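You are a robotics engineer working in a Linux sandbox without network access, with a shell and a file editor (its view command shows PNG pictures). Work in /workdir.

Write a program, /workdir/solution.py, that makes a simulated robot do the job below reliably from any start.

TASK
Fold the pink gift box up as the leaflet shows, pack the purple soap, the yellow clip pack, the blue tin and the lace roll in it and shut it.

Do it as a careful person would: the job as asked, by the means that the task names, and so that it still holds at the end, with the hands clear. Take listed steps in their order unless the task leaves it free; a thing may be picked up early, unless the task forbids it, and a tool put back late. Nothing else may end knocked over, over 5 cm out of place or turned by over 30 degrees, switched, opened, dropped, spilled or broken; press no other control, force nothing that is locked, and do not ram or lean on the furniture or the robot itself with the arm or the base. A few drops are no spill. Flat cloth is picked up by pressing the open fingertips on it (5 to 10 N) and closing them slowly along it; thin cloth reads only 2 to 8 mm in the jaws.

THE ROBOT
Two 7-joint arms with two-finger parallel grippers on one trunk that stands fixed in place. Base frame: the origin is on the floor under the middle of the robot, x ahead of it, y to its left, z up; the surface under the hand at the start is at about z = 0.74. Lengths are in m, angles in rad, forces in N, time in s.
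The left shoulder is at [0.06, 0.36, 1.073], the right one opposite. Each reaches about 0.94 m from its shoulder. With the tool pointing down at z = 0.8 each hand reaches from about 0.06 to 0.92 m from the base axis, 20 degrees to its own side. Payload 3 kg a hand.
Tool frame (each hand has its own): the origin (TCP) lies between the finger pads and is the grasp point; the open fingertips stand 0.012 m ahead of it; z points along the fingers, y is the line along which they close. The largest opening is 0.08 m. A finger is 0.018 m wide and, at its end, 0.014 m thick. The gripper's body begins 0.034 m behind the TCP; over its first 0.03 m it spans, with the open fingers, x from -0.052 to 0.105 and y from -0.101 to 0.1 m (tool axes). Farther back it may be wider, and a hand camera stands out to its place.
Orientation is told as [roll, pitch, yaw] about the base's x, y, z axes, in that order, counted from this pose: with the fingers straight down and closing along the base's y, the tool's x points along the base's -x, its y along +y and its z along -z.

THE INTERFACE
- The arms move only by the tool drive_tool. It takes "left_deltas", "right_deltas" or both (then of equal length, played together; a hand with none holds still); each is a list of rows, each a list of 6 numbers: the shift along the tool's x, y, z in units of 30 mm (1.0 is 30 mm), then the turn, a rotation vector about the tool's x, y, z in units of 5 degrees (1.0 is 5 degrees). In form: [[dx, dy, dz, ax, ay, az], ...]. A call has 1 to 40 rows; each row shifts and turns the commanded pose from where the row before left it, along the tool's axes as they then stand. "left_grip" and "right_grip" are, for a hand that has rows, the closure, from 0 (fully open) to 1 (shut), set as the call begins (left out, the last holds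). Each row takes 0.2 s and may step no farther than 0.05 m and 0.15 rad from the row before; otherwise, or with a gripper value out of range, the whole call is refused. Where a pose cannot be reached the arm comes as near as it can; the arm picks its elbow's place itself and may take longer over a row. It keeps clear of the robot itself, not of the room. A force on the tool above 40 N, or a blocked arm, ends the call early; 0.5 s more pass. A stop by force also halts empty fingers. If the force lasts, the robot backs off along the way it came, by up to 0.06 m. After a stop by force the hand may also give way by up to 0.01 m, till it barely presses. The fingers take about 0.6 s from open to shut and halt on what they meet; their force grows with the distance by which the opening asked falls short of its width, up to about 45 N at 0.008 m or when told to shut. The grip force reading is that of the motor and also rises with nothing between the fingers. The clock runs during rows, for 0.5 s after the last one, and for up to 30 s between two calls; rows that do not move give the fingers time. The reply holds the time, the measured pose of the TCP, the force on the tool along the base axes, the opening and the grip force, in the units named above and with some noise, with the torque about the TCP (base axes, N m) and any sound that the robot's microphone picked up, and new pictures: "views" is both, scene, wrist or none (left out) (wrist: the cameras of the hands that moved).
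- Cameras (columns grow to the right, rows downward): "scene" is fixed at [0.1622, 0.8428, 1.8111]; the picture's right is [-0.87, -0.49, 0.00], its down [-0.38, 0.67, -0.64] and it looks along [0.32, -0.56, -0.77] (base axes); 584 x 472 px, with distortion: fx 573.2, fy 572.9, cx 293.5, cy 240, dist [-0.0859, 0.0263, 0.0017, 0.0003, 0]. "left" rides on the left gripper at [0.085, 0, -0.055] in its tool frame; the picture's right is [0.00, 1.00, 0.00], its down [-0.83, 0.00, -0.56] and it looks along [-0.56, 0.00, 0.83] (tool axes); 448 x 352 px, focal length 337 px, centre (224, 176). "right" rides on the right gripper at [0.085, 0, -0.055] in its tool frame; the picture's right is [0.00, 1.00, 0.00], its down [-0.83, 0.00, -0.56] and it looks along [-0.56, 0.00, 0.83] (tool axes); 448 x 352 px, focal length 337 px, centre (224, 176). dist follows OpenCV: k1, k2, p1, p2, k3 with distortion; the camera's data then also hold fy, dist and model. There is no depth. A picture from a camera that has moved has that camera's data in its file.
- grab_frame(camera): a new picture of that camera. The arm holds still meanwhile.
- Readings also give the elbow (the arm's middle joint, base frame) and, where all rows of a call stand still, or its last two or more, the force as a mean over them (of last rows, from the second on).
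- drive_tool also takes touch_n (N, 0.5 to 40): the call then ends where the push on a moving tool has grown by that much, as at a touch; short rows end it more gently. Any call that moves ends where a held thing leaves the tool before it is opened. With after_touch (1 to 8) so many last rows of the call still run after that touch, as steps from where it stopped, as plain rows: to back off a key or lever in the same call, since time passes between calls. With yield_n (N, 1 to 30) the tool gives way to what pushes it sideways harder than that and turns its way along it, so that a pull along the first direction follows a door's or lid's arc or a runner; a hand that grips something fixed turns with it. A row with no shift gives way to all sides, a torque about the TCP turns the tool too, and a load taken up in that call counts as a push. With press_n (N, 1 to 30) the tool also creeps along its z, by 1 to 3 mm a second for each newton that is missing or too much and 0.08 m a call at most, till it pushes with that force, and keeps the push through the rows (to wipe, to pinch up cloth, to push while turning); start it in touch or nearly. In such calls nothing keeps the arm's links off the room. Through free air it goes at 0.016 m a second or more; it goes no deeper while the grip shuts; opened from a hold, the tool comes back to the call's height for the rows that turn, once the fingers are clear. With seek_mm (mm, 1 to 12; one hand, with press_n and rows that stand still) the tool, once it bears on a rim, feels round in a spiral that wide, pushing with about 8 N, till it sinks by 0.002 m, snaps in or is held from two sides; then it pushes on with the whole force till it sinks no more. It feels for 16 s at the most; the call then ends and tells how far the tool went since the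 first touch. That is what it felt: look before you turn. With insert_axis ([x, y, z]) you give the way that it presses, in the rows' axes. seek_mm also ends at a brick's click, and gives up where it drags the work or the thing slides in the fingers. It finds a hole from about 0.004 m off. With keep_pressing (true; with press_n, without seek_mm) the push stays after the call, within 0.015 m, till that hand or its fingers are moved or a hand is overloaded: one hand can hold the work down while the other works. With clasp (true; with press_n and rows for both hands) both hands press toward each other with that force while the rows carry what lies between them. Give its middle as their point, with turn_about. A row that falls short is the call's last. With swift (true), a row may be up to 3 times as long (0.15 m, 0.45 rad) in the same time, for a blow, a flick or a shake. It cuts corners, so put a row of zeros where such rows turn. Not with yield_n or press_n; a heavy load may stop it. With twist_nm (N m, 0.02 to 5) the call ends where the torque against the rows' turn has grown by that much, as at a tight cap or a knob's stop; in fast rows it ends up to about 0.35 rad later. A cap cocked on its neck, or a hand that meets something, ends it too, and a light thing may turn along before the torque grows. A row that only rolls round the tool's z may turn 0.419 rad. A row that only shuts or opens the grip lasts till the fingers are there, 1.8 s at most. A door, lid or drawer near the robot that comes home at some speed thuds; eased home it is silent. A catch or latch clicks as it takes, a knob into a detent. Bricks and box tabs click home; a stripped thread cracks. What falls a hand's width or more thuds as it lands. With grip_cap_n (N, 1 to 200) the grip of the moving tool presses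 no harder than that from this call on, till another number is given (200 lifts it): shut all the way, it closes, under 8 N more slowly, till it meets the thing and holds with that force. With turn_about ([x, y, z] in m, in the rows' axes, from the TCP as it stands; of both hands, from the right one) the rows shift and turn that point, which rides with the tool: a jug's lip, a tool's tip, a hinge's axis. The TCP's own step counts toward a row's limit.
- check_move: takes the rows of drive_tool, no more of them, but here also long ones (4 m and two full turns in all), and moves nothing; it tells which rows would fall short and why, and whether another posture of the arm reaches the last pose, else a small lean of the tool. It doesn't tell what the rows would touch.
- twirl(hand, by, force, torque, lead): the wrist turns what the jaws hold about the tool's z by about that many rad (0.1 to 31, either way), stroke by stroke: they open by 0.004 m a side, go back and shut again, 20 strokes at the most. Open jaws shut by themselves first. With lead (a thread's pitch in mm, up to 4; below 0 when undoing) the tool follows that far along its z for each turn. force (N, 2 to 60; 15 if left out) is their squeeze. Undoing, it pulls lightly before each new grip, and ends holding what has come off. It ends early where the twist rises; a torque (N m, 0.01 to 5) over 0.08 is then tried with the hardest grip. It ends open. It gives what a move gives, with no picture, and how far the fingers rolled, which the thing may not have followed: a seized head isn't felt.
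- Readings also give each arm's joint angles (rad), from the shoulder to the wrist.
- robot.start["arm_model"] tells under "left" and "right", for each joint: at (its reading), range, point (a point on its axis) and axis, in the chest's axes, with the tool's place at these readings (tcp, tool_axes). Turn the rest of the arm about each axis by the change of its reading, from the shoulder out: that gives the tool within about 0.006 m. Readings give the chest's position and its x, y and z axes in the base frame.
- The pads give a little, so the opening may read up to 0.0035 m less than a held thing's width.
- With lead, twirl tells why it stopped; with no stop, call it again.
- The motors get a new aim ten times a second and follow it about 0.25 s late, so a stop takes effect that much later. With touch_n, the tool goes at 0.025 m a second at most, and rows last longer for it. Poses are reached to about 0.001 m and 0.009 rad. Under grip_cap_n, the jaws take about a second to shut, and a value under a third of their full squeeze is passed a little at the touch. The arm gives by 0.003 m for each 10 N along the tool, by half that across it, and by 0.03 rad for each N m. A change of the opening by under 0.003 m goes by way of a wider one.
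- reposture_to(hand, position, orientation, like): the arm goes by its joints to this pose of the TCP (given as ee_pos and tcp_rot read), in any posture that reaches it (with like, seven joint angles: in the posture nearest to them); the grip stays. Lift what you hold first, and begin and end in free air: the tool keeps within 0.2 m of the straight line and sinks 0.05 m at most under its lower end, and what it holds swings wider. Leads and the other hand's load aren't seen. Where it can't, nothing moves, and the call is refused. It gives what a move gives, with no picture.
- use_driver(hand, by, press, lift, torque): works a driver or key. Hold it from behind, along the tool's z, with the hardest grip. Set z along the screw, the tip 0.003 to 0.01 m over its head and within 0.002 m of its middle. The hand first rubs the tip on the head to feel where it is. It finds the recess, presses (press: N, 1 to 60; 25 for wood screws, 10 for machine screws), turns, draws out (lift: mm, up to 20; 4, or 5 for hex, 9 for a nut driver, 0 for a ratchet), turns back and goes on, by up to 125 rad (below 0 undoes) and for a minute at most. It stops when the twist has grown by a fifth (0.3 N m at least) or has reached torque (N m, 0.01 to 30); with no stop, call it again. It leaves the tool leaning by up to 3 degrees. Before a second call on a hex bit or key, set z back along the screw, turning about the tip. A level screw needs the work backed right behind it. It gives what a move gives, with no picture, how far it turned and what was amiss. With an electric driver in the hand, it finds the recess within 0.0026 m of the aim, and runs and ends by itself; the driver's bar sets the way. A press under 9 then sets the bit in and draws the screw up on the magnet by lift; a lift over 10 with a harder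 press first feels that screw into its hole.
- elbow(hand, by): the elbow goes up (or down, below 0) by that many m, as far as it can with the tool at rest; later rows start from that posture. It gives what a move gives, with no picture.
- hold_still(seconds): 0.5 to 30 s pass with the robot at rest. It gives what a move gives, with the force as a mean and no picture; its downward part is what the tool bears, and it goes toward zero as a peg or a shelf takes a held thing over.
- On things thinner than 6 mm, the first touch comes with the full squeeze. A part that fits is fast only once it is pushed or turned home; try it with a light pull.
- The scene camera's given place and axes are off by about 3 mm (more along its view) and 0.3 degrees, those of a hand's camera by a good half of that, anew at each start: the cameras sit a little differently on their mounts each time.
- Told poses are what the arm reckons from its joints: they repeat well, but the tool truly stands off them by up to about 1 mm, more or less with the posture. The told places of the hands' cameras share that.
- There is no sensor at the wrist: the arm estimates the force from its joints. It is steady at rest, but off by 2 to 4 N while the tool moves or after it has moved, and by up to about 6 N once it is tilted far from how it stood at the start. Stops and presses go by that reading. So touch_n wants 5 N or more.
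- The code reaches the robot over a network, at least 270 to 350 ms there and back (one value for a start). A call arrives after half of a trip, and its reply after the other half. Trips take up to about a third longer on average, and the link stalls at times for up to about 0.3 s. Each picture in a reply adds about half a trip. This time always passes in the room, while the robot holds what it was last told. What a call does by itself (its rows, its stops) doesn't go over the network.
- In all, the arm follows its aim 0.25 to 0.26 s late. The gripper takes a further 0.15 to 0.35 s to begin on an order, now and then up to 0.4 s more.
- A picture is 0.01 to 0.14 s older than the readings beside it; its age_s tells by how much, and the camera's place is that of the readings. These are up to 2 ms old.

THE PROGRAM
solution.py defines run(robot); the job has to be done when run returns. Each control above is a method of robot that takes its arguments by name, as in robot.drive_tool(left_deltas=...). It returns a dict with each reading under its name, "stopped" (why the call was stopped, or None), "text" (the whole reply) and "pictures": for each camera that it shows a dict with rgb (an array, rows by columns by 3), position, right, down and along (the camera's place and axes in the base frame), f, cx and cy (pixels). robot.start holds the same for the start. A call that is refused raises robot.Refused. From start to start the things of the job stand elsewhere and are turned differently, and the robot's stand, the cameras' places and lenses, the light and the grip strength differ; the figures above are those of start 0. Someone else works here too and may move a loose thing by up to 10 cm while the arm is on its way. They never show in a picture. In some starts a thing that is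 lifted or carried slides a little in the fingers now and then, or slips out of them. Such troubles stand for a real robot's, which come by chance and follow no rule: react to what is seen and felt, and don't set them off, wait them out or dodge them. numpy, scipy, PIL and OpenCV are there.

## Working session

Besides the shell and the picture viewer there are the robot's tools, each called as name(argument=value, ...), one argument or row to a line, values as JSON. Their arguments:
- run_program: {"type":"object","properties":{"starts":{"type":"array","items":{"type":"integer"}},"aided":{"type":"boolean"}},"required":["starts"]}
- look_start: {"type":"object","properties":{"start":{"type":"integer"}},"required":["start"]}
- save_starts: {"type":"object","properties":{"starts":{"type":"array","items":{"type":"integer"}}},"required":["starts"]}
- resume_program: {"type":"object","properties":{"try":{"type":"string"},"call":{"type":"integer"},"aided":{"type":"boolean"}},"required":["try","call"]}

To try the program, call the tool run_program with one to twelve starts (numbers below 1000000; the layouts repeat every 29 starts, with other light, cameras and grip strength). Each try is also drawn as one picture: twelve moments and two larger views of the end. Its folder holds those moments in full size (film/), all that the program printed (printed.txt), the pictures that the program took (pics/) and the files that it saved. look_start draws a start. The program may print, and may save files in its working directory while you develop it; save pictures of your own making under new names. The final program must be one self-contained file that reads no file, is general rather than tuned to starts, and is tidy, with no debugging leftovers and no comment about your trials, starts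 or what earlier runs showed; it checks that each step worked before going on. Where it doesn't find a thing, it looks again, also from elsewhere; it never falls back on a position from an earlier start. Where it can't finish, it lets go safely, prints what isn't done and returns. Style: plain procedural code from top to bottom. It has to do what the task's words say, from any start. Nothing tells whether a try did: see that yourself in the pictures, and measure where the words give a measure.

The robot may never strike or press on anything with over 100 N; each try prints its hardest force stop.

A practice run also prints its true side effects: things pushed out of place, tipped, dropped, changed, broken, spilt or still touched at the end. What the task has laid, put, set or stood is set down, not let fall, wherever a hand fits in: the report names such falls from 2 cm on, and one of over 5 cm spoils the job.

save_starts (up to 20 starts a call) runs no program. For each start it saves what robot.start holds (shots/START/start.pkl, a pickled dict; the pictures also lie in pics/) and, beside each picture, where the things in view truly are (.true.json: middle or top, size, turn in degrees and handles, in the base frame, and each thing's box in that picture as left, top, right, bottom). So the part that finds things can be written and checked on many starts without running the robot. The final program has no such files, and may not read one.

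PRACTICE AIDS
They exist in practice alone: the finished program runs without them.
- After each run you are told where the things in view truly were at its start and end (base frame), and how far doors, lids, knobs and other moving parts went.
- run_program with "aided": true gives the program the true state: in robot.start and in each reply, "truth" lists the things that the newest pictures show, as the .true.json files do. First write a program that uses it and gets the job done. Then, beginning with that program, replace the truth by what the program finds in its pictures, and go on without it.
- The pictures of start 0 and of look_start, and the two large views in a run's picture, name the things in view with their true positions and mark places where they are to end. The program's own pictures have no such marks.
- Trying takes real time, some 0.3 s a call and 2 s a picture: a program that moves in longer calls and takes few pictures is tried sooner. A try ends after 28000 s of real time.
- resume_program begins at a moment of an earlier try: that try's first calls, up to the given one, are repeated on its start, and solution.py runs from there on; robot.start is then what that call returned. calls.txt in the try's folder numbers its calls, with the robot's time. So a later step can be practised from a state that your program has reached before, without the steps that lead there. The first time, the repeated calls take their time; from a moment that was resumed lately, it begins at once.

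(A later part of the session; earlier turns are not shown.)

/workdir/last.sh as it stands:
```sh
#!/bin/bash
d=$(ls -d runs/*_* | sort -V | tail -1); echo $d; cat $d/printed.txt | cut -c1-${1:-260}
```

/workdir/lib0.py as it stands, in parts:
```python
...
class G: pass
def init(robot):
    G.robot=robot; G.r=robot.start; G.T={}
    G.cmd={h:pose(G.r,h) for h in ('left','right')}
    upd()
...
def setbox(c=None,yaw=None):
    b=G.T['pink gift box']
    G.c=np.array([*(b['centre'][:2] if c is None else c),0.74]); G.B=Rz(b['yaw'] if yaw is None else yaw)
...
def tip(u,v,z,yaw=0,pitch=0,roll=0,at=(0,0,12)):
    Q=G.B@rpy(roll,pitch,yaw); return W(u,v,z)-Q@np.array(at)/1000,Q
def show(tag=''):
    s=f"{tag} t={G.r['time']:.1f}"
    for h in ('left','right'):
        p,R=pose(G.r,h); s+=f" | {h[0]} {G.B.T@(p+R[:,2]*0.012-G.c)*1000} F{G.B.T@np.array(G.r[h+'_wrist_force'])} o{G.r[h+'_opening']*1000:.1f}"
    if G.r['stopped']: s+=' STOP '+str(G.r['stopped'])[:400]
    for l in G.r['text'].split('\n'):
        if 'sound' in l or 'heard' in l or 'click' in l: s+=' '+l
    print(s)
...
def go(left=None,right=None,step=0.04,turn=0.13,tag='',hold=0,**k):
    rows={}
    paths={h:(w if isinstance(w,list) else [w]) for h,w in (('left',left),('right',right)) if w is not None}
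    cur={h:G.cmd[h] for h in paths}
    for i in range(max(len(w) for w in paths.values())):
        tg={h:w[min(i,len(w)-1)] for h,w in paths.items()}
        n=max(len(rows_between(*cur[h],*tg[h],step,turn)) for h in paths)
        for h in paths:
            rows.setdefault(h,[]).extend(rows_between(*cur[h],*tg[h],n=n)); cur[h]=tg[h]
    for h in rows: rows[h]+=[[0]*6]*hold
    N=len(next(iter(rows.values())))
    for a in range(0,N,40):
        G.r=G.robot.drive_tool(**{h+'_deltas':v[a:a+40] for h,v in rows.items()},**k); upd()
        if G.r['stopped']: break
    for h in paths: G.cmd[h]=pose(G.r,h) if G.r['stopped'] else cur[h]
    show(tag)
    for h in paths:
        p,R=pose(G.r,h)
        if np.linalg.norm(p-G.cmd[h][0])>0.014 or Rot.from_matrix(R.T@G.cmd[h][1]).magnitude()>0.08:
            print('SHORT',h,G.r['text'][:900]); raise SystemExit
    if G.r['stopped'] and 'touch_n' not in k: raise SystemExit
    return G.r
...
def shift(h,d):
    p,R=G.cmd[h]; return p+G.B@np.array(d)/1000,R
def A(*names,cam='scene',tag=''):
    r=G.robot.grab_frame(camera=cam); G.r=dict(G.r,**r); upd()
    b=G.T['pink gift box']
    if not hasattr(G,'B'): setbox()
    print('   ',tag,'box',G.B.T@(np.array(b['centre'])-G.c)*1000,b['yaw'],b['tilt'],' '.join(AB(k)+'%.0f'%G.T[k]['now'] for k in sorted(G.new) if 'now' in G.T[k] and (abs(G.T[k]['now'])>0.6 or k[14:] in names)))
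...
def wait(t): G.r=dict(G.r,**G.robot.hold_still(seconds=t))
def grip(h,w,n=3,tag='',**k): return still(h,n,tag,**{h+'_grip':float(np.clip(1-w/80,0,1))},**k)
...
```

resume_program(
  try="020_start2",
  call=74,
  aided=true,
)

```text
start 2: the program ran to its end; ended at 241 s after 25 calls; force stops 0; side effects: gift box front is still touched; gift box inner is still touched; gift box right side is still touched; picture: runs/024_start2/film.png
truly, at the start (base frame, m): pink gift box middle [0.531, 0.086, 0.741], turned -102.0 degrees; purple soap middle [0.638, -0.267, 0.757], turned 89.0 degrees; pink gift box inside top [0.533, 0.085, 0.743], turned -102.0 degrees; yellow clip pack middle [0.64, -0.183, 0.756], turned 89.0 degrees; blue tin middle [0.731, -0.184, 0.757], turned 89.0 degrees; lace roll middle [0.729, -0.268, 0.757], turned 89.0 degrees; pink gift box left back ear middle [0.644, 0.18, 0.741], turned to 0.0 degrees (shut 90.0, open 0.0); pink gift box left lid wing middle [0.729, 0.151, 0.741], turned to 0.0 degrees (shut 90.0, open 0.0); pink gift box back wall middle [0.62, 0.067, 0.741], turned to -0.0 degrees (shut 90.0, open 0.0); pink gift box left side middle [0.555, 0.199, 0.741], turned to 0.0 degrees (shut 90.0, open 0.0); pink gift box lid middle [0.704, 0.049, 0.741], turned to -0.0 degrees (shut 90.0, open 0.0); board of goods middle [0.682, -0.226, 0.744], turned 89.0 degrees; pink gift box right side middle [0.507, -0.028, 0.741], turned to 0.0 degrees (shut 90.0, open 0.0); pink gift box lid flap middle [0.784, 0.032, 0.741], turned to 0.0 degrees (shut 90.0, open 0.0); pink gift box left front ear middle [0.465, 0.218, 0.741], turned to -0.0 degrees (shut 90.0, open 0.0); pink gift box right back ear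 middle [0.596, -0.047, 0.741], turned to 0.0 degrees (shut 90.0, open 0.0)
truly, at the end (base frame, m): pink gift box middle [0.536, 0.096, 0.742], turned -103.0 degrees; purple soap middle [0.638, -0.267, 0.757], turned 89.0 degrees; pink gift box inside top [0.538, 0.095, 0.743], turned -103.0 degrees; pink gift box left front ear middle [0.488, 0.172, 0.767], turned to 89.6 degrees (shut 90.0, open 0.0); pink gift box right side middle [0.516, 0.006, 0.766], turned to 90.1 degrees (shut 90.0, open 0.0); pink gift box right back ear middle [0.584, 0.019, 0.766], turned to 88.8 degrees (shut 90.0, open 0.0); pink gift box inner wall middle [0.482, 0.108, 0.772], turned to 117.5 degrees (shut 90.0, open 0.0); pink gift box front wall middle [0.471, 0.11, 0.766], turned to 89.8 degrees (shut 90.0, open 0.0); pink gift box wall top middle [0.473, 0.11, 0.793], turned to 46.5 degrees (shut 90.0, open 0.0); pink gift box left side middle [0.557, 0.186, 0.766], turned to 87.3 degrees (shut 90.0, open 0.0); pink gift box back wall middle [0.625, 0.075, 0.741], turned to 0.0 degrees (shut 90.0, open 0.0); pink gift box left back ear middle [0.613, 0.145, 0.767], turned to 89.0 degrees (shut 90.0, open 0.0); pink gift box right lid wing middle [0.688, -0.047, 0.742], turned to 0.5 degrees (shut 90.0, open 0.0); pink gift box lid middle [0.709, 0.056, 0.742], turned to 0.0 degrees (shut 90.0, open 0.0); pink gift box lid flap middle [0.788, 0.038, 0.742], turned to -0.0 degrees (shut 90.0, open 0.0); pink gift box left lid wing middle [0.735, 0.158, 0.742], turned to 0.4 degrees (shut 90.0, open 0.0)
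truly, parts that move: pink gift box left back ear turns from 90 (shut) to 0 (open) degrees: 0 at the start, 0 to 89 on the way, 89 at the end; pink gift box left lid wing turns from 90 (shut) to 0 (open) degrees: 0 at the start, 0 to 0.5 on the way, 0.4 at the end; pink gift box back wall turns from 90 (shut) to 0 (open) degrees: -0 at the start, -0.9 to 0.8 on the way, 0 at the end; pink gift box left side turns from 90 (shut) to 0 (open) degrees: 0 at the start, 0 to 87.3 on the way, 87.3 at the end; pink gift box lid turns from 90 (shut) to 0 (open) degrees: -0 at the start, -0.1 to 0.1 on the way, 0 at the end; pink gift box right side turns from 90 (shut) to 0 (open) degrees: 0 at the start, 0 to 91.9 on the way, 90.1 at the end; pink gift box lid flap turns from 90 (shut) to 0 (open) degrees: 0 at the start, 0 to 0 on the way, -0 at the end; pink gift box left front ear turns from 90 (shut) to 0 (open) degrees: -0 at the start, -0 to 93.8 on the way, 89.6 at the end
     box [0. 0. 1.] -103.0 0 LBE=89 LFE=86 LS=81 RBE=89 RFE=87 RS=79
 t=201.1 | l [  15.6 -223.    99.7] F[-2.2  3.9 -1. ] o46.4 | r [95.4 30.2 89.6] F[0.8 0.5 0.6] o39.6
 t=202.9 | l [  16.1 -216.9    9.4] F[-1.6 -0.9 -0.5] o46.4 | r [96.1 30.4 29.5] F[-0.2 -0.1  1.5] o39.6
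pinch t=205.1 | l [  15.8 -213.4    2.1] F[-0.9 -1.   2.4] o46.6 | r [91.7 30.9 29.5] F[-0.4  0.3  3.5] o2.6
     box [-0.4  1.9  1. ] -103.0 0 LBE=89 LFE=86 RBE=89 RFE=87 RS=90
preload t=207.6 | l [  15.1 -203.2    2.4] F[-0.7 -4.3 -0.5] o45.7 | r [92.2 32.2 29.6] F[0.1 2.  2.6] o2.6
 t=214.9 | l [  14.8 -178.4   39.5] F[ -3.  -13.7  10.8] o44.6 | r [93.5 35.7 30.6] F[2.7 9.8 2.6] o2.6
     box [1.1 8.5 2. ] -104.0 1 BW=-1 IW=30 LBE=89 LFE=86 RBE=89 RFE=87 RS=90 WT=22
 t=218.9 | l [ -51.7 -214.7    5.3] F[ 2.5 -0.   0.6] o46.4 | r [91.6 30.5 29.5] F[ 0.5 -0.3  2.6] o2.6
     box [-1.4  1.7  1. ] -103.0 0 IW=13 LBE=89 LFE=86 RBE=89 RFE=87 RS=90 WT=8
 t=222.0 | l [ -51.5 -174.2   65.1] F[-1.3 -3.9 -2.5] o46.1 | r [91.7 31.  29.6] F[0.9 1.9 1.1] o2.6
     box [-1.6  2.7  5. ] -104.0 2 BW=1 FW=19 IW=25 LBE=89 LFE=86 RBE=89 RFE=88 RS=92 WT=20
 t=224.6 | l [ -52.2 -136.3   87.5] F[ 0.7 -2.8 -2.1] o46.2 | r [91.7 31.  29.5] F[1.3 1.4 2.8] o2.6
     box [-1.6  2.7  2. ] -104.0 0 FW=47 IW=25 LBE=89 LFE=86 LS=81 RBE=89 RFE=88 RS=90 WT=20
 t=227.8 | l [-51.2 -70.2  85.6] F[-1.3 -0.4  3.3] o46.6 | r [91.6 30.8 29.5] F[0.6 1.3 1.9] o2.6
     box [-1.6  2.7  1. ] -104.0 0 FW=85 IW=31 LBE=89 LFE=88 LS=81 RBE=89 RFE=89 RS=90 WT=25
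 t=230.7 | l [-51.4 -55.4  59.2] F[0.2 2.3 2.5] o46.6 | r [91.4 30.5 29.5] F[0.4 0.4 3.1] o2.6
     box [-1.4  1.7  1. ] -104.0 0 FW=89 IW=45 LBE=89 LFE=93 LS=81 RBE=89 RFE=90 RS=90 WT=43
 t=233.0 | l [-51.5 -55.3  41.6] F[-2.2  1.5  4.5] o46.4 | r [91.5 30.5 29.5] F[-0.   0.6  3.3] o2.6
     box [-1.4  1.7  1. ] -104.0 0 FW=90 IW=71 LBE=89 LFE=94 LS=84 RBE=89 RFE=90 RS=90 WT=48
 t=235.1 | l [-51.4 -52.7  40.3] F[-0.1  0.2  4.1] o31.4 | r [91.4 30.2 29.5] F[-0.6 -0.   2.7] o2.8
     box [-1.2  0.7  1. ] -103.0 0 FW=88 IW=76 LBE=89 LFE=91 LS=85 RBE=89 RFE=90 RS=90 WT=49
 t=238.5 | l [-51.8 -52.9  15.5] F[1.9 1.8 0.2] o30.4 | r [91.8 30.7 29.5] F[1.  0.  1.3] o2.8
     box [-0.2  1.   1. ] -103.0 0 FW=89 IW=106 LBE=89 LFE=89 LS=86 RBE=89 RFE=90 RS=90 WT=47
 t=240.8 | l [-51.9 -59.5  13.8] F[-0.7  1.5 -0.3] o17.5 | r [91.5 30.1 29.5] F[ 0.6 -0.6  1.3] o2.8 STOP stopped in row 5 (left hand): the held thing left the tool; the commanded pose is now the measured one
```

```bash
cd /workdir && ./last.sh 170 | sed -n 6,12p
```

```text
     box [-0.4  1.9  1. ] -103.0 0 LBE=89 LFE=86 RBE=89 RFE=87 RS=90
preload t=207.6 | l [  15.1 -203.2    2.4] F[-0.7 -4.3 -0.5] o45.7 | r [92.2 32.2 29.6] F[0.1 2.  2.6] o2.6
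 t=214.9 | l [  14.8 -178.4   39.5] F[ -3.  -13.7  10.8] o44.6 | r [93.5 35.7 30.6] F[2.7 9.8 2.6] o2.6
     box [1.1 8.5 2. ] -104.0 1 BW=-1 IW=30 LBE=89 LFE=86 RBE=89 RFE=87 RS=90 WT=22
 t=218.9 | l [ -51.7 -214.7    5.3] F[ 2.5 -0.   0.6] o46.4 | r [91.6 30.5 29.5] F[ 0.5 -0.3  2.6] o2.6
     box [-1.4  1.7  1. ] -103.0 0 IW=13 LBE=89 LFE=86 RBE=89 RFE=87 RS=90 WT=8
 t=222.0 | l [ -51.5 -174.2   65.1] F[-1.3 -3.9 -2.5] o46.1 | r [91.7 31.  29.6] F[0.9 1.9 1.1] o2.6
```

```bash
cd /workdir && tail -1 runs/024_start2/calls.txt; cat > e6.py <<'EOF'
def run(robot):
    init(robot);A(); setbox()
    K,H='left','right'
    grip(K,12);A()
    go(**{K:tip(-52,-63.5,14,0)},step=0.002,hold=1);A()
    grip(K,0,5);A()
    wait(3);A()
    print(G.r['text'])
    grip(K,40);A()
    go(**{K:tip(-52,-63.5,120,0)});A()
    grip(H,40);go(right=shift('right',(0,0,100)));A();A(cam='left')
EOF
sed -i "s/if G.r\['stopped'\] and 'touch_n' not in k:/if G.r['stopped'] and 'touch_n' not in k and 'left the tool' not in G.r['stopped']:/" lib0.py; cat lib0.py e6.py > solution.py
```

```text
99 240.8 s drive_tool
```

resume_program(
  try="024_start2",
  call=99,
  aided=true,
)

```text
start 2: the program ran to its end; ended at 261 s after 17 calls; force stops 0; side effects: none; picture: runs/025_start2/film.png
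truly, at the start (base frame, m): pink gift box middle [0.531, 0.086, 0.741], turned -102.0 degrees; purple soap middle [0.638, -0.267, 0.757], turned 89.0 degrees; pink gift box inside top [0.533, 0.085, 0.743], turned -102.0 degrees; yellow clip pack middle [0.64, -0.183, 0.756], turned 89.0 degrees; blue tin middle [0.731, -0.184, 0.757], turned 89.0 degrees; lace roll middle [0.729, -0.268, 0.757], turned 89.0 degrees; pink gift box left back ear middle [0.644, 0.18, 0.741], turned to 0.0 degrees (shut 90.0, open 0.0); pink gift box left lid wing middle [0.729, 0.151, 0.741], turned to 0.0 degrees (shut 90.0, open 0.0); pink gift box back wall middle [0.62, 0.067, 0.741], turned to -0.0 degrees (shut 90.0, open 0.0); pink gift box left side middle [0.555, 0.199, 0.741], turned to 0.0 degrees (shut 90.0, open 0.0); pink gift box lid middle [0.704, 0.049, 0.741], turned to -0.0 degrees (shut 90.0, open 0.0); board of goods middle [0.682, -0.226, 0.744], turned 89.0 degrees; pink gift box right side middle [0.507, -0.028, 0.741], turned to 0.0 degrees (shut 90.0, open 0.0); pink gift box lid flap middle [0.784, 0.032, 0.741], turned to 0.0 degrees (shut 90.0, open 0.0); pink gift box left front ear middle [0.465, 0.218, 0.741], turned to -0.0 degrees (shut 90.0, open 0.0); pink gift box right back ear middle [0.596, -0.047, 0.741], turned to 0.0 degrees (shut 90.0, open 0.0)
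truly, at the end (base frame, m): pink gift box middle [0.537, 0.095, 0.742], turned -103.0 degrees; pink gift box inside top [0.539, 0.095, 0.743], turned -103.0 degrees; yellow clip pack middle [0.64, -0.183, 0.756], turned 89.0 degrees; pink gift box inner wall middle [0.464, 0.112, 0.797], turned to 71.3 degrees (shut 90.0, open 0.0); pink gift box left front ear middle [0.49, 0.174, 0.77], turned to 88.4 degrees (shut 90.0, open 0.0); pink gift box wall top middle [0.443, 0.117, 0.784], turned to 32.3 degrees (shut 90.0, open 0.0); pink gift box right back ear middle [0.584, 0.014, 0.77], turned to 88.8 degrees (shut 90.0, open 0.0); pink gift box right side middle [0.516, 0.002, 0.766], turned to 81.2 degrees (shut 90.0, open 0.0); pink gift box front wall middle [0.458, 0.113, 0.761], turned to 52.2 degrees (shut 90.0, open 0.0); pink gift box left side middle [0.559, 0.188, 0.766], turned to 81.2 degrees (shut 90.0, open 0.0); pink gift box right front ear middle [0.461, 0.045, 0.77], turned to 89.6 degrees (shut 90.0, open 0.0); pink gift box left back ear middle [0.615, 0.147, 0.77], turned to 88.9 degrees (shut 90.0, open 0.0); pink gift box back wall middle [0.626, 0.074, 0.742], turned to -0.0 degrees (shut 90.0, open 0.0); pink gift box right lid wing middle [0.689, -0.049, 0.742], turned to 0.7 degrees (shut 90.0, open 0.0); pink gift box lid middle [0.71, 0.055, 0.742], turned to 0.0 degrees (shut 90.0, open 0.0); pink gift box lid flap middle [0.789, 0.036, 0.742], turned to -0.0 degrees (shut 90.0, open 0.0)
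truly, parts that move: pink gift box left back ear turns from 90 (shut) to 0 (open) degrees: 0 at the start, 0 to 89 on the way, 88.9 at the end; pink gift box left lid wing turns from 90 (shut) to 0 (open) degrees: 0 at the start, 0 to 0.5 on the way, 0.5 at the end; pink gift box back wall turns from 90 (shut) to 0 (open) degrees: -0 at the start, -0.9 to 0.8 on the way, -0 at the end; pink gift box left side turns from 90 (shut) to 0 (open) degrees: 0 at the start, 0 to 87.8 on the way, 81.2 at the end; pink gift box lid turns from 90 (shut) to 0 (open) degrees: -0 at the start, -0 to -0 on the way, 0 at the end; pink gift box right side turns from 90 (shut) to 0 (open) degrees: 0 at the start, 0 to 91.9 on the way, 81.2 at the end; pink gift box lid flap turns from 90 (shut) to 0 (open) degrees: 0 at the start, 0 to 0 on the way, -0 at the end; pink gift box left front ear turns from 90 (shut) to 0 (open) degrees: -0 at the start, -0 to 93.8 on the way, 88.4 at the end
     box [0. 0. 2.] -103.0 0 FW=90 IW=117 LBE=89 LFE=90 LS=87 RBE=89 RFE=90 RS=90 WT=46
 t=243.0 | l [-51.3 -59.7  14.3] F[ 0.4  1.  -1.3] o13.0 | r [92.9 30.8 29.6] F[ 0.3 -0.3 -0.3] o2.6 STOP stopped in row 3 (left hand): the held thing left the tool; the commanded pose is now the measured one
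     box [0.7 1.2 2. ] -103.0 0 FW=90 IW=121 LBE=89 LFE=90 LS=88 RBE=89 RFE=90 RS=90 WT=52
 t=245.1 | l [-51.2 -62.7  14.3] F[ 1.   2.7 -2.9] o12.6 | r [92.3 29.6 29.7] F[-2.2 -3.5  1.1] o2.8
     box [ 0.2 -1.   2. ] -103.0 0 FW=90 IW=122 LBE=89 LFE=90 LS=88 RBE=89 RFE=90 RS=90 WT=52
 t=247.6 | l [-51.9 -63.3  14.2] F[ 1.2  2.5 -1.9] o8.6 | r [92.2 30.2 29.8] F[-2.4 -3.   0.8] o2.8
     box [0. 0. 2.] -103.0 0 FW=91 IW=122 LBE=89 LFE=90 LS=88 RBE=89 RFE=90 RS=90 WT=58
     box [0. 0. 2.] -103.0 0 FW=91 IW=121 LBE=89 LFE=90 LS=88 RBE=89 RFE=90 RS=90 WT=58
taken
 t=254.2 | l [-52.  -63.8  14.7] F[-0.4  2.4  0.5] o39.8 | r [93.2 30.8 29.6] F[-0.5 -1.4  0.9] o2.8
     box [1.  0.2 1. ] -103.0 0 FW=89 IW=110 LBE=89 LFE=90 LS=88 RBE=89 RFE=90 RS=90 WT=48
 t=256.0 | l [-52.4 -64.2 119.5] F[-0.7  1.5 -3.1] o39.7 | r [93.1 31.1 29.6] F[-0.9  0.5  1.1] o2.6
     box [0.7 1.2 2. ] -103.0 0 FW=52 IW=71 LBE=89 LFE=88 LS=81 RBE=89 RFE=90 RLW=1 RS=90 WT=32
 t=258.3 | l [-51.9 -64.  119.8] F[-0.5  1.4 -0.8] o39.7 | r [93.3 31.  29.6] F[-1.2  0.6  0.8] o39.6
 t=259.7 | l [-51.9 -63.9 119.7] F[-0.8 -0.2 -2.5] o39.7 | r [ 93.   30.8 129.6] F[ 0.2  0.7 -0.6] o39.6
     box [0.7 1.2 2. ] -103.0 0 FW=52 IW=71 LBE=89 LFE=88 LS=81 RBE=89 RFE=90 RLW=1 RS=81 WT=32
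     box [0.7 1.2 2. ] -103.0 0 FW=52 IW=71 LBE=89 LFE=88 LS=81 RBE=89 RFE=90 RLW=1 RS=81 WT=32
```

```bash
cd /workdir && ./last.sh 170 | grep -v '^left\|^right\|^chest' ; ls runs/025_start2/pics
```

```text
runs/025_start2
     box [0. 0. 2.] -103.0 0 FW=90 IW=117 LBE=89 LFE=90 LS=87 RBE=89 RFE=90 RS=90 WT=46
 t=243.0 | l [-51.3 -59.7  14.3] F[ 0.4  1.  -1.3] o13.0 | r [92.9 30.8 29.6] F[ 0.3 -0.3 -0.3] o2.6 STOP stopped in row 3 (left hand): the held thing left the tool; the 
     box [0.7 1.2 2. ] -103.0 0 FW=90 IW=121 LBE=89 LFE=90 LS=88 RBE=89 RFE=90 RS=90 WT=52
 t=245.1 | l [-51.2 -62.7  14.3] F[ 1.   2.7 -2.9] o12.6 | r [92.3 29.6 29.7] F[-2.2 -3.5  1.1] o2.8
     box [ 0.2 -1.   2. ] -103.0 0 FW=90 IW=122 LBE=89 LFE=90 LS=88 RBE=89 RFE=90 RS=90 WT=52
 t=247.6 | l [-51.9 -63.3  14.2] F[ 1.2  2.5 -1.9] o8.6 | r [92.2 30.2 29.8] F[-2.4 -3.   0.8] o2.8
     box [0. 0. 2.] -103.0 0 FW=91 IW=122 LBE=89 LFE=90 LS=88 RBE=89 RFE=90 RS=90 WT=58
     box [0. 0. 2.] -103.0 0 FW=91 IW=121 LBE=89 LFE=90 LS=88 RBE=89 RFE=90 RS=90 WT=58
taken
 t=254.2 | l [-52.  -63.8  14.7] F[-0.4  2.4  0.5] o39.8 | r [93.2 30.8 29.6] F[-0.5 -1.4  0.9] o2.8
     box [1.  0.2 1. ] -103.0 0 FW=89 IW=110 LBE=89 LFE=90 LS=88 RBE=89 RFE=90 RS=90 WT=48
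 t=256.0 | l [-52.4 -64.2 119.5] F[-0.7  1.5 -3.1] o39.7 | r [93.1 31.1 29.6] F[-0.9  0.5  1.1] o2.6
     box [0.7 1.2 2. ] -103.0 0 FW=52 IW=71 LBE=89 LFE=88 LS=81 RBE=89 RFE=90 RLW=1 RS=90 WT=32
 t=258.3 | l [-51.9 -64.  119.8] F[-0.5  1.4 -0.8] o39.7 | r [93.3 31.  29.6] F[-1.2  0.6  0.8] o39.6
 t=259.7 | l [-51.9 -63.9 119.7] F[-0.8 -0.2 -2.5] o39.7 | r [ 93.   30.8 129.6] F[ 0.2  0.7 -0.6] o39.6
     box [0.7 1.2 2. ] -103.0 0 FW=52 IW=71 LBE=89 LFE=88 LS=81 RBE=89 RFE=90 RLW=1 RS=81 WT=32
     box [0.7 1.2 2. ] -103.0 0 FW=52 IW=71 LBE=89 LFE=88 LS=81 RBE=89 RFE=90 RLW=1 RS=81 WT=32
133_scene.json
133_scene.png
135_scene.json
135_scene.png
137_scene.json
137_scene.png
139_scene.json
139_scene.png
141_scene.json
141_scene.png
143_scene.json
143_scene.png
145_scene.json
145_scene.png
148_scene.json
148_scene.png
149_left.json
149_left.png
```

```bash
cd /workdir && cat > e6.py <<'EOF'
def run(robot):
    init(robot);A(); setbox()
    K,H='left','right'
    for z in (10,8,6,5,4):
        go(**{K:tip(-52,-60,z,0)},step=0.002,hold=2);A()
    grip(K,11);A()
    go(**{K:tip(-52,-62.5,4,0)},step=0.002,hold=1);A()
    grip(K,0,5);A()
    grip(K,40);A()
    go(**{K:tip(-52,-63.5,120,0)});A()
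    grip(H,40);go(right=shift('right',(0,0,100)));A();A(cam='left')
EOF
sed -i "s/if 'sound' in l or 'heard' in l or 'click' in l/if any(x in l for x in ('sound','heard','click','microph','thud'))/" lib0.py; cat lib0.py e6.py > solution.py
```

```text
(no output)
```

resume_program(
  try="024_start2",
  call=99,
  aided=true,
)

```text
start 2: the program ran to its end; ended at 267 s after 25 calls; force stops 0; side effects: none; picture: runs/026_start2/film.png
truly, at the start (base frame, m): pink gift box middle [0.531, 0.086, 0.741], turned -102.0 degrees; purple soap middle [0.638, -0.267, 0.757], turned 89.0 degrees; pink gift box inside top [0.533, 0.085, 0.743], turned -102.0 degrees; yellow clip pack middle [0.64, -0.183, 0.756], turned 89.0 degrees; blue tin middle [0.731, -0.184, 0.757], turned 89.0 degrees; lace roll middle [0.729, -0.268, 0.757], turned 89.0 degrees; pink gift box left back ear middle [0.644, 0.18, 0.741], turned to 0.0 degrees (shut 90.0, open 0.0); pink gift box left lid wing middle [0.729, 0.151, 0.741], turned to 0.0 degrees (shut 90.0, open 0.0); pink gift box back wall middle [0.62, 0.067, 0.741], turned to -0.0 degrees (shut 90.0, open 0.0); pink gift box left side middle [0.555, 0.199, 0.741], turned to 0.0 degrees (shut 90.0, open 0.0); pink gift box lid middle [0.704, 0.049, 0.741], turned to -0.0 degrees (shut 90.0, open 0.0); board of goods middle [0.682, -0.226, 0.744], turned 89.0 degrees; pink gift box right side middle [0.507, -0.028, 0.741], turned to 0.0 degrees (shut 90.0, open 0.0); pink gift box lid flap middle [0.784, 0.032, 0.741], turned to 0.0 degrees (shut 90.0, open 0.0); pink gift box left front ear middle [0.465, 0.218, 0.741], turned to -0.0 degrees (shut 90.0, open 0.0); pink gift box right back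 ear middle [0.596, -0.047, 0.741], turned to 0.0 degrees (shut 90.0, open 0.0)
truly, at the end (base frame, m): pink gift box middle [0.537, 0.096, 0.742], turned -103.0 degrees; pink gift box inside top [0.538, 0.095, 0.743], turned -103.0 degrees; yellow clip pack middle [0.64, -0.183, 0.756], turned 89.0 degrees; pink gift box inner wall middle [0.464, 0.113, 0.797], turned to 72.3 degrees (shut 90.0, open 0.0); pink gift box left front ear middle [0.489, 0.175, 0.77], turned to 87.4 degrees (shut 90.0, open 0.0); pink gift box wall top middle [0.442, 0.118, 0.784], turned to 31.6 degrees (shut 90.0, open 0.0); pink gift box right back ear middle [0.583, 0.015, 0.77], turned to 88.8 degrees (shut 90.0, open 0.0); pink gift box right side middle [0.515, 0.003, 0.766], turned to 81.2 degrees (shut 90.0, open 0.0); pink gift box front wall middle [0.457, 0.114, 0.761], turned to 52.2 degrees (shut 90.0, open 0.0); pink gift box left side middle [0.558, 0.189, 0.766], turned to 81.2 degrees (shut 90.0, open 0.0); pink gift box right front ear middle [0.46, 0.046, 0.77], turned to 89.8 degrees (shut 90.0, open 0.0); pink gift box left back ear middle [0.614, 0.148, 0.77], turned to 88.9 degrees (shut 90.0, open 0.0); pink gift box back wall middle [0.626, 0.075, 0.742], turned to -0.0 degrees (shut 90.0, open 0.0); pink gift box right lid wing middle [0.688, -0.048, 0.742], turned to 0.8 degrees (shut 90.0, open 0.0); pink gift box lid middle [0.709, 0.055, 0.742], turned to 0.0 degrees (shut 90.0, open 0.0); pink gift box lid flap middle [0.789, 0.037, 0.742], turned to -0.0 degrees (shut 90.0, open 0.0)
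truly, parts that move: pink gift box left back ear turns from 90 (shut) to 0 (open) degrees: 0 at the start, 0 to 89 on the way, 88.9 at the end; pink gift box left lid wing turns from 90 (shut) to 0 (open) degrees: 0 at the start, 0 to 0.4 on the way, 0.4 at the end; pink gift box back wall turns from 90 (shut) to 0 (open) degrees: -0 at the start, -0.3 to -0 on the way, -0 at the end; pink gift box left side turns from 90 (shut) to 0 (open) degrees: 0 at the start, 0 to 87.9 on the way, 81.2 at the end; pink gift box lid turns from 90 (shut) to 0 (open) degrees: -0 at the start, -0 to -0 on the way, 0 at the end; pink gift box right side turns from 90 (shut) to 0 (open) degrees: 0 at the start, 0 to 90.2 on the way, 81.2 at the end; pink gift box lid flap turns from 90 (shut) to 0 (open) degrees: 0 at the start, 0 to 0 on the way, -0 at the end; pink gift box left front ear turns from 90 (shut) to 0 (open) degrees: -0 at the start, -0 to 90.1 on the way, 87.4 at the end
     box [0. 0. 2.] -103.0 0 FW=90 IW=117 LBE=89 LFE=90 LS=87 RBE=89 RS=90 WT=46
 t=243.1 | l [-52.  -59.1  11.6] F[2.  2.7 3. ] o18.2 | r [92.6 29.9 29.4] F[ 0.9 -1.7  1.1] o2.8
     box [0. 0. 1.] -103.0 0 FW=90 IW=121 LBE=89 LFE=90 LS=87 RBE=89 RS=90 WT=46
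 t=245.3 | l [-51.8 -60.    9.9] F[-1.3 -0.9  3.6] o18.1 | r [92.6 29.8 29.4] F[-0.1 -1.9  0.4] o2.8
     box [0. 0. 1.] -103.0 0 FW=90 IW=122 LBE=89 LFE=90 LS=88 RBE=89 RS=90 WT=46
 t=247.3 | l [-51.7 -59.9   9.6] F[-1.5 -3.4  8.7] o18.1 | r [92.6 29.8 29.4] F[ 0.  -1.4  0.3] o2.8
     box [0. 0. 1.] -103.0 0 FW=90 IW=120 LBE=89 LFE=90 LS=88 RBE=89 RS=90 WT=48
 t=249.2 | l [-51.6 -59.6   9.4] F[-0.9 -3.4 11.5] o18.1 | r [92.7 30.  29.4] F[ 0.2 -1.3  0.3] o2.8
     box [0. 0. 1.] -103.0 0 FW=90 IW=117 LBE=89 LFE=90 LS=88 RBE=89 RS=90 WT=51
 t=251.1 | l [-51.7 -59.5   9.3] F[-0.9 -2.7 11.2] o18.1 | r [92.7 30.  29.4] F[ 0.4 -1.2  0.4] o2.8
     box [0. 0. 1.] -103.0 0 FW=90 IW=117 LBE=89 LFE=90 LS=88 RBE=89 RS=90 WT=51
 t=253.2 | l [-51.9 -60.8   9.4] F[-0.3 -5.6 11.9] o12.8 | r [93.  30.1 29.6] F[ 2.1 -0.8  0.4] o2.6
     box [0.7 1.2 2. ] -103.0 0 FW=90 IW=121 LBE=89 LFE=90 LS=88 RBE=89 RS=90 WT=53
 t=255.1 | l [-51.9 -61.1   9.3] F[-0.9 -1.  11.8] o12.1 | r [93.  30.1 29.7] F[ 1.9 -0.9  0.2] o2.6
     box [0.7 1.2 2. ] -103.0 0 FW=90 IW=122 LBE=89 LFE=90 LS=88 RBE=89 RS=90 WT=54
 t=257.7 | l [-52.1 -62.5   9. ] F[-1.6 -1.3 12.4] o8.8 | r [92.9 30.2 29.7] F[ 1.  -0.2  1.2] o2.6
     box [0.7 1.2 2. ] -103.0 0 FW=91 IW=121 LBE=89 LFE=90 LS=88 RBE=89 RS=90 WT=58
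 t=260.4 | l [-51.8 -62.5   9.8] F[-1.2  0.4 -0.7] o40.0 | r [92.7 30.  29.4] F[ 0.8 -0.2  0.5] o2.8
     box [0. 0. 1.] -103.0 0 FW=89 IW=110 LBE=89 LFE=90 LS=88 RBE=89 RS=90 WT=49
 t=262.5 | l [-52.2 -63.7 120.1] F[-2.5 -0.2 -2.1] o39.8 | r [92.6 30.2 29.5] F[ 0.4 -0.6  0.5] o2.6
     box [-0.2  1.   2. ] -103.0 0 FW=52 IW=72 LBE=89 LFE=87 LS=81 RBE=89 RS=90 WT=32
 t=264.8 | l [-52.1 -63.7 120.1] F[-1.7 -0.6 -1.6] o39.8 | r [92.7 30.3 29.4] F[ 0.1 -0.7  0.4] o39.6
 t=266.2 | l [-52.1 -63.6 120. ] F[-1.5  0.3 -1.8] o39.8 | r [ 93.2  30.6 129.9] F[-0.2 -0.5  0.4] o39.6
     box [-0.2  1.   2. ] -103.0 0 FW=52 IW=72 LBE=89 LFE=87 LS=81 RBE=89 RS=81 WT=32
     box [-0.2  1.   2. ] -103.0 0 FW=52 IW=72 LBE=89 LFE=87 LS=81 RBE=89 RS=81 WT=32
```

```bash
cd /workdir && cat > e6.py <<'EOF'
def run(robot):
    init(robot);A(); setbox()
    K,H='left','right'
    grip(H,30);A()
    go(right=[tip(92,30,90,90,25),tip(190,-60,60,180,-20)]);A(cam='right')
    for z in (8,4,1,-1):
        go(**{K:tip(-52,-60,z,0)},step=0.002,hold=2);A(cam='right')
    for w in (14,11,8,5,0):
        grip(K,w);A(cam='right')
        go(**{K:tip(-52,-68.2+max(w,9)/2,-1,0)},step=0.002,hold=1)
    grip(K,40);A()
    go(**{K:tip(-52,-63.5,120,0)});A()
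EOF
sed -i "s/>0.014 or/>0.016 or/" lib0.py; cat lib0.py e6.py > solution.py
```

```text
(no output)
```

resume_program(
  try="024_start2",
  call=99,
  aided=true,
)

```text
start 2: the program ran to its end; ended at 280 s after 32 calls; force stops 0; side effects: gift box front is still touched; gift box inner is still touched; picture: runs/027_start2/film.png
truly, at the start (base frame, m): pink gift box middle [0.531, 0.086, 0.741], turned -102.0 degrees; purple soap middle [0.638, -0.267, 0.757], turned 89.0 degrees; pink gift box inside top [0.533, 0.085, 0.743], turned -102.0 degrees; yellow clip pack middle [0.64, -0.183, 0.756], turned 89.0 degrees; blue tin middle [0.731, -0.184, 0.757], turned 89.0 degrees; lace roll middle [0.729, -0.268, 0.757], turned 89.0 degrees; pink gift box left back ear middle [0.644, 0.18, 0.741], turned to 0.0 degrees (shut 90.0, open 0.0); pink gift box left lid wing middle [0.729, 0.151, 0.741], turned to 0.0 degrees (shut 90.0, open 0.0); pink gift box back wall middle [0.62, 0.067, 0.741], turned to -0.0 degrees (shut 90.0, open 0.0); pink gift box left side middle [0.555, 0.199, 0.741], turned to 0.0 degrees (shut 90.0, open 0.0); pink gift box lid middle [0.704, 0.049, 0.741], turned to -0.0 degrees (shut 90.0, open 0.0); board of goods middle [0.682, -0.226, 0.744], turned 89.0 degrees; pink gift box right side middle [0.507, -0.028, 0.741], turned to 0.0 degrees (shut 90.0, open 0.0); pink gift box lid flap middle [0.784, 0.032, 0.741], turned to 0.0 degrees (shut 90.0, open 0.0); pink gift box left front ear middle [0.465, 0.218, 0.741], turned to -0.0 degrees (shut 90.0, open 0.0); pink gift box right back ear middle [0.596, -0.047, 0.741], turned to 0.0 degrees (shut 90.0, open 0.0)
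truly, at the end (base frame, m): pink gift box middle [0.52, 0.099, 0.845], turned -102.0 degrees; pink gift box left front ear middle [0.474, 0.174, 0.875], turned to 89.2 degrees (shut 90.0, open 0.0); pink gift box inner wall middle [0.476, 0.108, 0.885], turned to 96.0 degrees (shut 90.0, open 0.0); pink gift box front wall middle [0.456, 0.113, 0.873], turned to 86.9 degrees (shut 90.0, open 0.0); pink gift box wall top middle [0.458, 0.112, 0.9], turned to 41.6 degrees (shut 90.0, open 0.0); pink gift box left side middle [0.542, 0.189, 0.87], turned to 86.4 degrees (shut 90.0, open 0.0); pink gift box left back ear middle [0.598, 0.149, 0.867], turned to 88.9 degrees (shut 90.0, open 0.0); pink gift box back wall middle [0.609, 0.079, 0.839], turned to -0.8 degrees (shut 90.0, open 0.0); pink gift box lid middle [0.693, 0.061, 0.832], turned to 0.1 degrees (shut 90.0, open 0.0); pink gift box left lid wing middle [0.719, 0.163, 0.833], turned to 0.4 degrees (shut 90.0, open 0.0); pink gift box lid flap middle [0.773, 0.044, 0.826], turned to 0.2 degrees (shut 90.0, open 0.0)
truly, parts that move: pink gift box left back ear turns from 90 (shut) to 0 (open) degrees: 0 at the start, 0 to 89 on the way, 88.9 at the end; pink gift box left lid wing turns from 90 (shut) to 0 (open) degrees: 0 at the start, 0 to 0.4 on the way, 0.4 at the end; pink gift box back wall turns from 90 (shut) to 0 (open) degrees: -0 at the start, -1.8 to -0 on the way, -0.8 at the end; pink gift box left side turns from 90 (shut) to 0 (open) degrees: 0 at the start, 0 to 88 on the way, 86.4 at the end; pink gift box lid turns from 90 (shut) to 0 (open) degrees: -0 at the start, -0.8 to 0.1 on the way, 0.1 at the end; pink gift box right side turns from 90 (shut) to 0 (open) degrees: 0 at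 the start, 0 to 90.1 on the way, 86.4 at the end; pink gift box lid flap turns from 90 (shut) to 0 (open) degrees: 0 at the start, 0 to 0.2 on the way, 0.2 at the end; pink gift box left front ear turns from 90 (shut) to 0 (open) degrees: -0 at the start, -0 to 90.2 on the way, 89.2 at the end
60.6  60.3] F[-0.7 -0.1 -0.3] o29.8
     box [ 0.2 -1.   1. ] -103.0 0 FW=90 IW=121 LBE=89 LFE=90 LS=87 RBE=89 RFE=90 RS=87 WT=45
 t=254.7 | l [-51.6 -59.4   9.6] F[-0.8 -5.  20. ] o19.0 | r [190.1 -60.7  60.4] F[-0.6 -0.  -0.4] o29.8
     box [ 0.2 -1.   1. ] -103.0 0 FW=90 IW=118 LBE=89 LFE=90 LS=88 RBE=89 RFE=90 RS=88 WT=48
 t=256.7 | l [-51.5 -59.    9.3] F[-0.1 -4.8 23.2] o19.2 | r [190.2 -60.8  60.4] F[-1.   0.2 -0.3] o29.8
     box [ 0.2 -1.   1. ] -103.0 0 FW=90 IW=116 LBE=89 LFE=90 LS=88 RBE=89 RFE=90 RS=88 WT=50
 t=258.8 | l [-51.5 -58.6   9. ] F[-0.5 -4.1 24.1] o16.0 | r [190.1 -60.7  60.4] F[-0.5  0.1 -0.4] o29.8
     box [1.7 1.4 3. ] -104.0 2 BW=-2 FW=90 IW=118 LBE=89 LFE=90 LS=88 L=-1 RBE=89 RFE=90 RS=88 WT=53
 t=260.5 | l [-51.4 -58.9   9. ] F[-0.1 -2.8 22.4] o15.6 | r [190.1 -60.7  60.3] F[-0.6  0.2 -0.4] o29.8
 t=262.3 | l [-51.6 -60.7   9.1] F[-3.6 -4.9 21.3] o13.6 | r [190.2 -60.8  60.4] F[-0.6  0.3 -0.4] o29.8
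     box [1.7 1.4 7. ] -104.0 5 BW=-2 FW=90 IW=120 LBE=89 LFE=90 LS=88 L=-1 RBE=89 RFE=90 RS=88 WT=56
 t=264.0 | l [-51.5 -60.9   9. ] F[-2.9 -3.  22.1] o13.0 | r [190.1 -60.7  60.3] F[-0.7  0.3 -0.5] o29.8
 t=265.8 | l [-51.2 -61.8   8.6] F[-0.9 -4.4 21.1] o11.2 | r [190.1 -60.7  60.4] F[-0.7  0.1 -0.4] o29.8
     box [ 2.5  2.6 11. ] -104.0 8 BW=-2 FW=90 IW=120 LBE=89 LFE=90 LS=88 L=-1 RBE=89 RFE=90 RS=88 WT=60
 t=267.5 | l [-51.1 -61.3   8.5] F[-2.  -2.5 22.9] o11.2 | r [190.1 -60.7  60.3] F[-0.7  0.2 -0.4] o29.8
 t=269.4 | l [-51.2 -61.    8.6] F[-0.6 -1.9 21.7] o10.8 | r [190.2 -60.6  60.3] F[-0.6  0.2 -0.6] o29.8
     box [ 2.5  2.6 10. ] -104.0 8 BW=-2 FW=90 IW=119 LBE=89 LFE=90 LS=88 L=-1 RBE=89 RFE=90 RS=88 WT=60
 t=271.1 | l [-51.3 -60.9   8.6] F[-0.8 -0.4 20.9] o10.8 | r [190.2 -60.6  60.3] F[-1.1  0.2 -0.6] o29.8
 t=272.5 | l [-51.3 -60.6   8.7] F[-1.3 -0.2 20.1] o10.2 | r [190.1 -60.7  60.3] F[-0.9 -0.  -0.6] o29.8
     box [2.2 3.6 9. ] -104.0 7 BW=-2 FW=90 IW=119 LBE=89 LFE=90 LS=88 L=-1 RBE=89 RFE=90 RS=88 WT=60
 t=274.2 | l [-51.5 -60.5   8.7] F[-1.4 -0.4 20.7] o10.1 | r [190.1 -60.7  60.3] F[-0.7  0.  -0.6] o29.8
 t=277.2 | l [-51.7 -60.3   9.8] F[ 0.  -1.   1.6] o40.0 | r [190.1 -60.4  60.2] F[-0.7 -0.5 -0.5] o29.8
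     box [ 0.4 -1.9  1. ] -103.0 0 FW=89 IW=105 LBE=89 LFE=90 LS=87 RBE=89 RFE=90 RS=87 WT=49
 t=279.4 | l [-52.2 -64.2 119.4] F[ 0.6  0.1 -3.7] o40.7 | r [190.  -60.3  60.1] F[-0.6 -0.4 -0.3] o29.8
     box [  0.7 -16.3 105. ] -102.0 3 BW=-1 FW=87 IW=96 LBE=89 LFE=89 LS=86 RBE=89 RFE=89 RS=86 WT=42
```

```bash
cd /workdir && ./last.sh 170 | head -12; ls runs/027_start2/pics/*.png
```

```text
runs/027_start2
     box [0. 0. 2.] -103.0 0 FW=90 IW=117 LBE=89 LFE=90 LS=87 RBE=89 RS=90 WT=46
 t=243.2 | l [-51.  -58.8  14.4] F[-1.8 -0.1 -1. ] o18.6 | r [92.8 30.2 29.4] F[ 0.7 -0.4  0. ] o29.8
     box [0. 0. 1.] -103.0 0 FW=90 IW=120 LBE=89 LFE=90 LS=87 RBE=89 RS=87 WT=46
 t=247.7 | l [-51.  -58.8  14.3] F[-1.1 -0.6 -1.3] o18.6 | r [189.9 -60.4  60.6] F[-1.4 -0.   0.7] o29.8
     box [1.  0.2 2. ] -103.0 0 FW=90 IW=120 LBE=89 LFE=90 LS=87 RBE=89 RFE=90 RS=87 WT=45
 t=250.2 | l [-51.7 -59.9  10.1] F[ 0.3 -0.   4.1] o18.6 | r [190.1 -60.5  60.2] F[-0.6  0.4  0. ] o29.8
     box [ 0.2 -1.   1. ] -103.0 0 FW=90 IW=122 LBE=89 LFE=90 LS=87 RBE=89 RFE=90 RS=87 WT=45
 t=252.5 | l [-51.6 -59.6   9.9] F[-0.7 -4.2 14.5] o18.8 | r [190.1 -60.6  60.3] F[-0.7 -0.1 -0.3] o29.8
     box [ 0.2 -1.   1. ] -103.0 0 FW=90 IW=121 LBE=89 LFE=90 LS=87 RBE=89 RFE=90 RS=87 WT=45
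 t=254.7 | l [-51.6 -59.4   9.6] F[-0.8 -5.  20. ] o19.0 | r [190.1 -60.7  60.4] F[-0.6 -0.  -0.4] o29.8
     box [ 0.2 -1.   1. ] -103.0 0 FW=90 IW=118 LBE=89 LFE=90 LS=88 RBE=89 RFE=90 RS=88 WT=48
runs/027_start2/pics/133_scene.png
runs/027_start2/pics/135_scene.png
runs/027_start2/pics/137_right.png
runs/027_start2/pics/139_right.png
runs/027_start2/pics/141_right.png
runs/027_start2/pics/143_right.png
runs/027_start2/pics/146_right.png
runs/027_start2/pics/148_right.png
runs/027_start2/pics/151_right.png
runs/027_start2/pics/154_right.png
runs/027_start2/pics/157_right.png
runs/027_start2/pics/161_right.png
runs/027_start2/pics/164_scene.png
runs/027_start2/pics/166_scene.png
```

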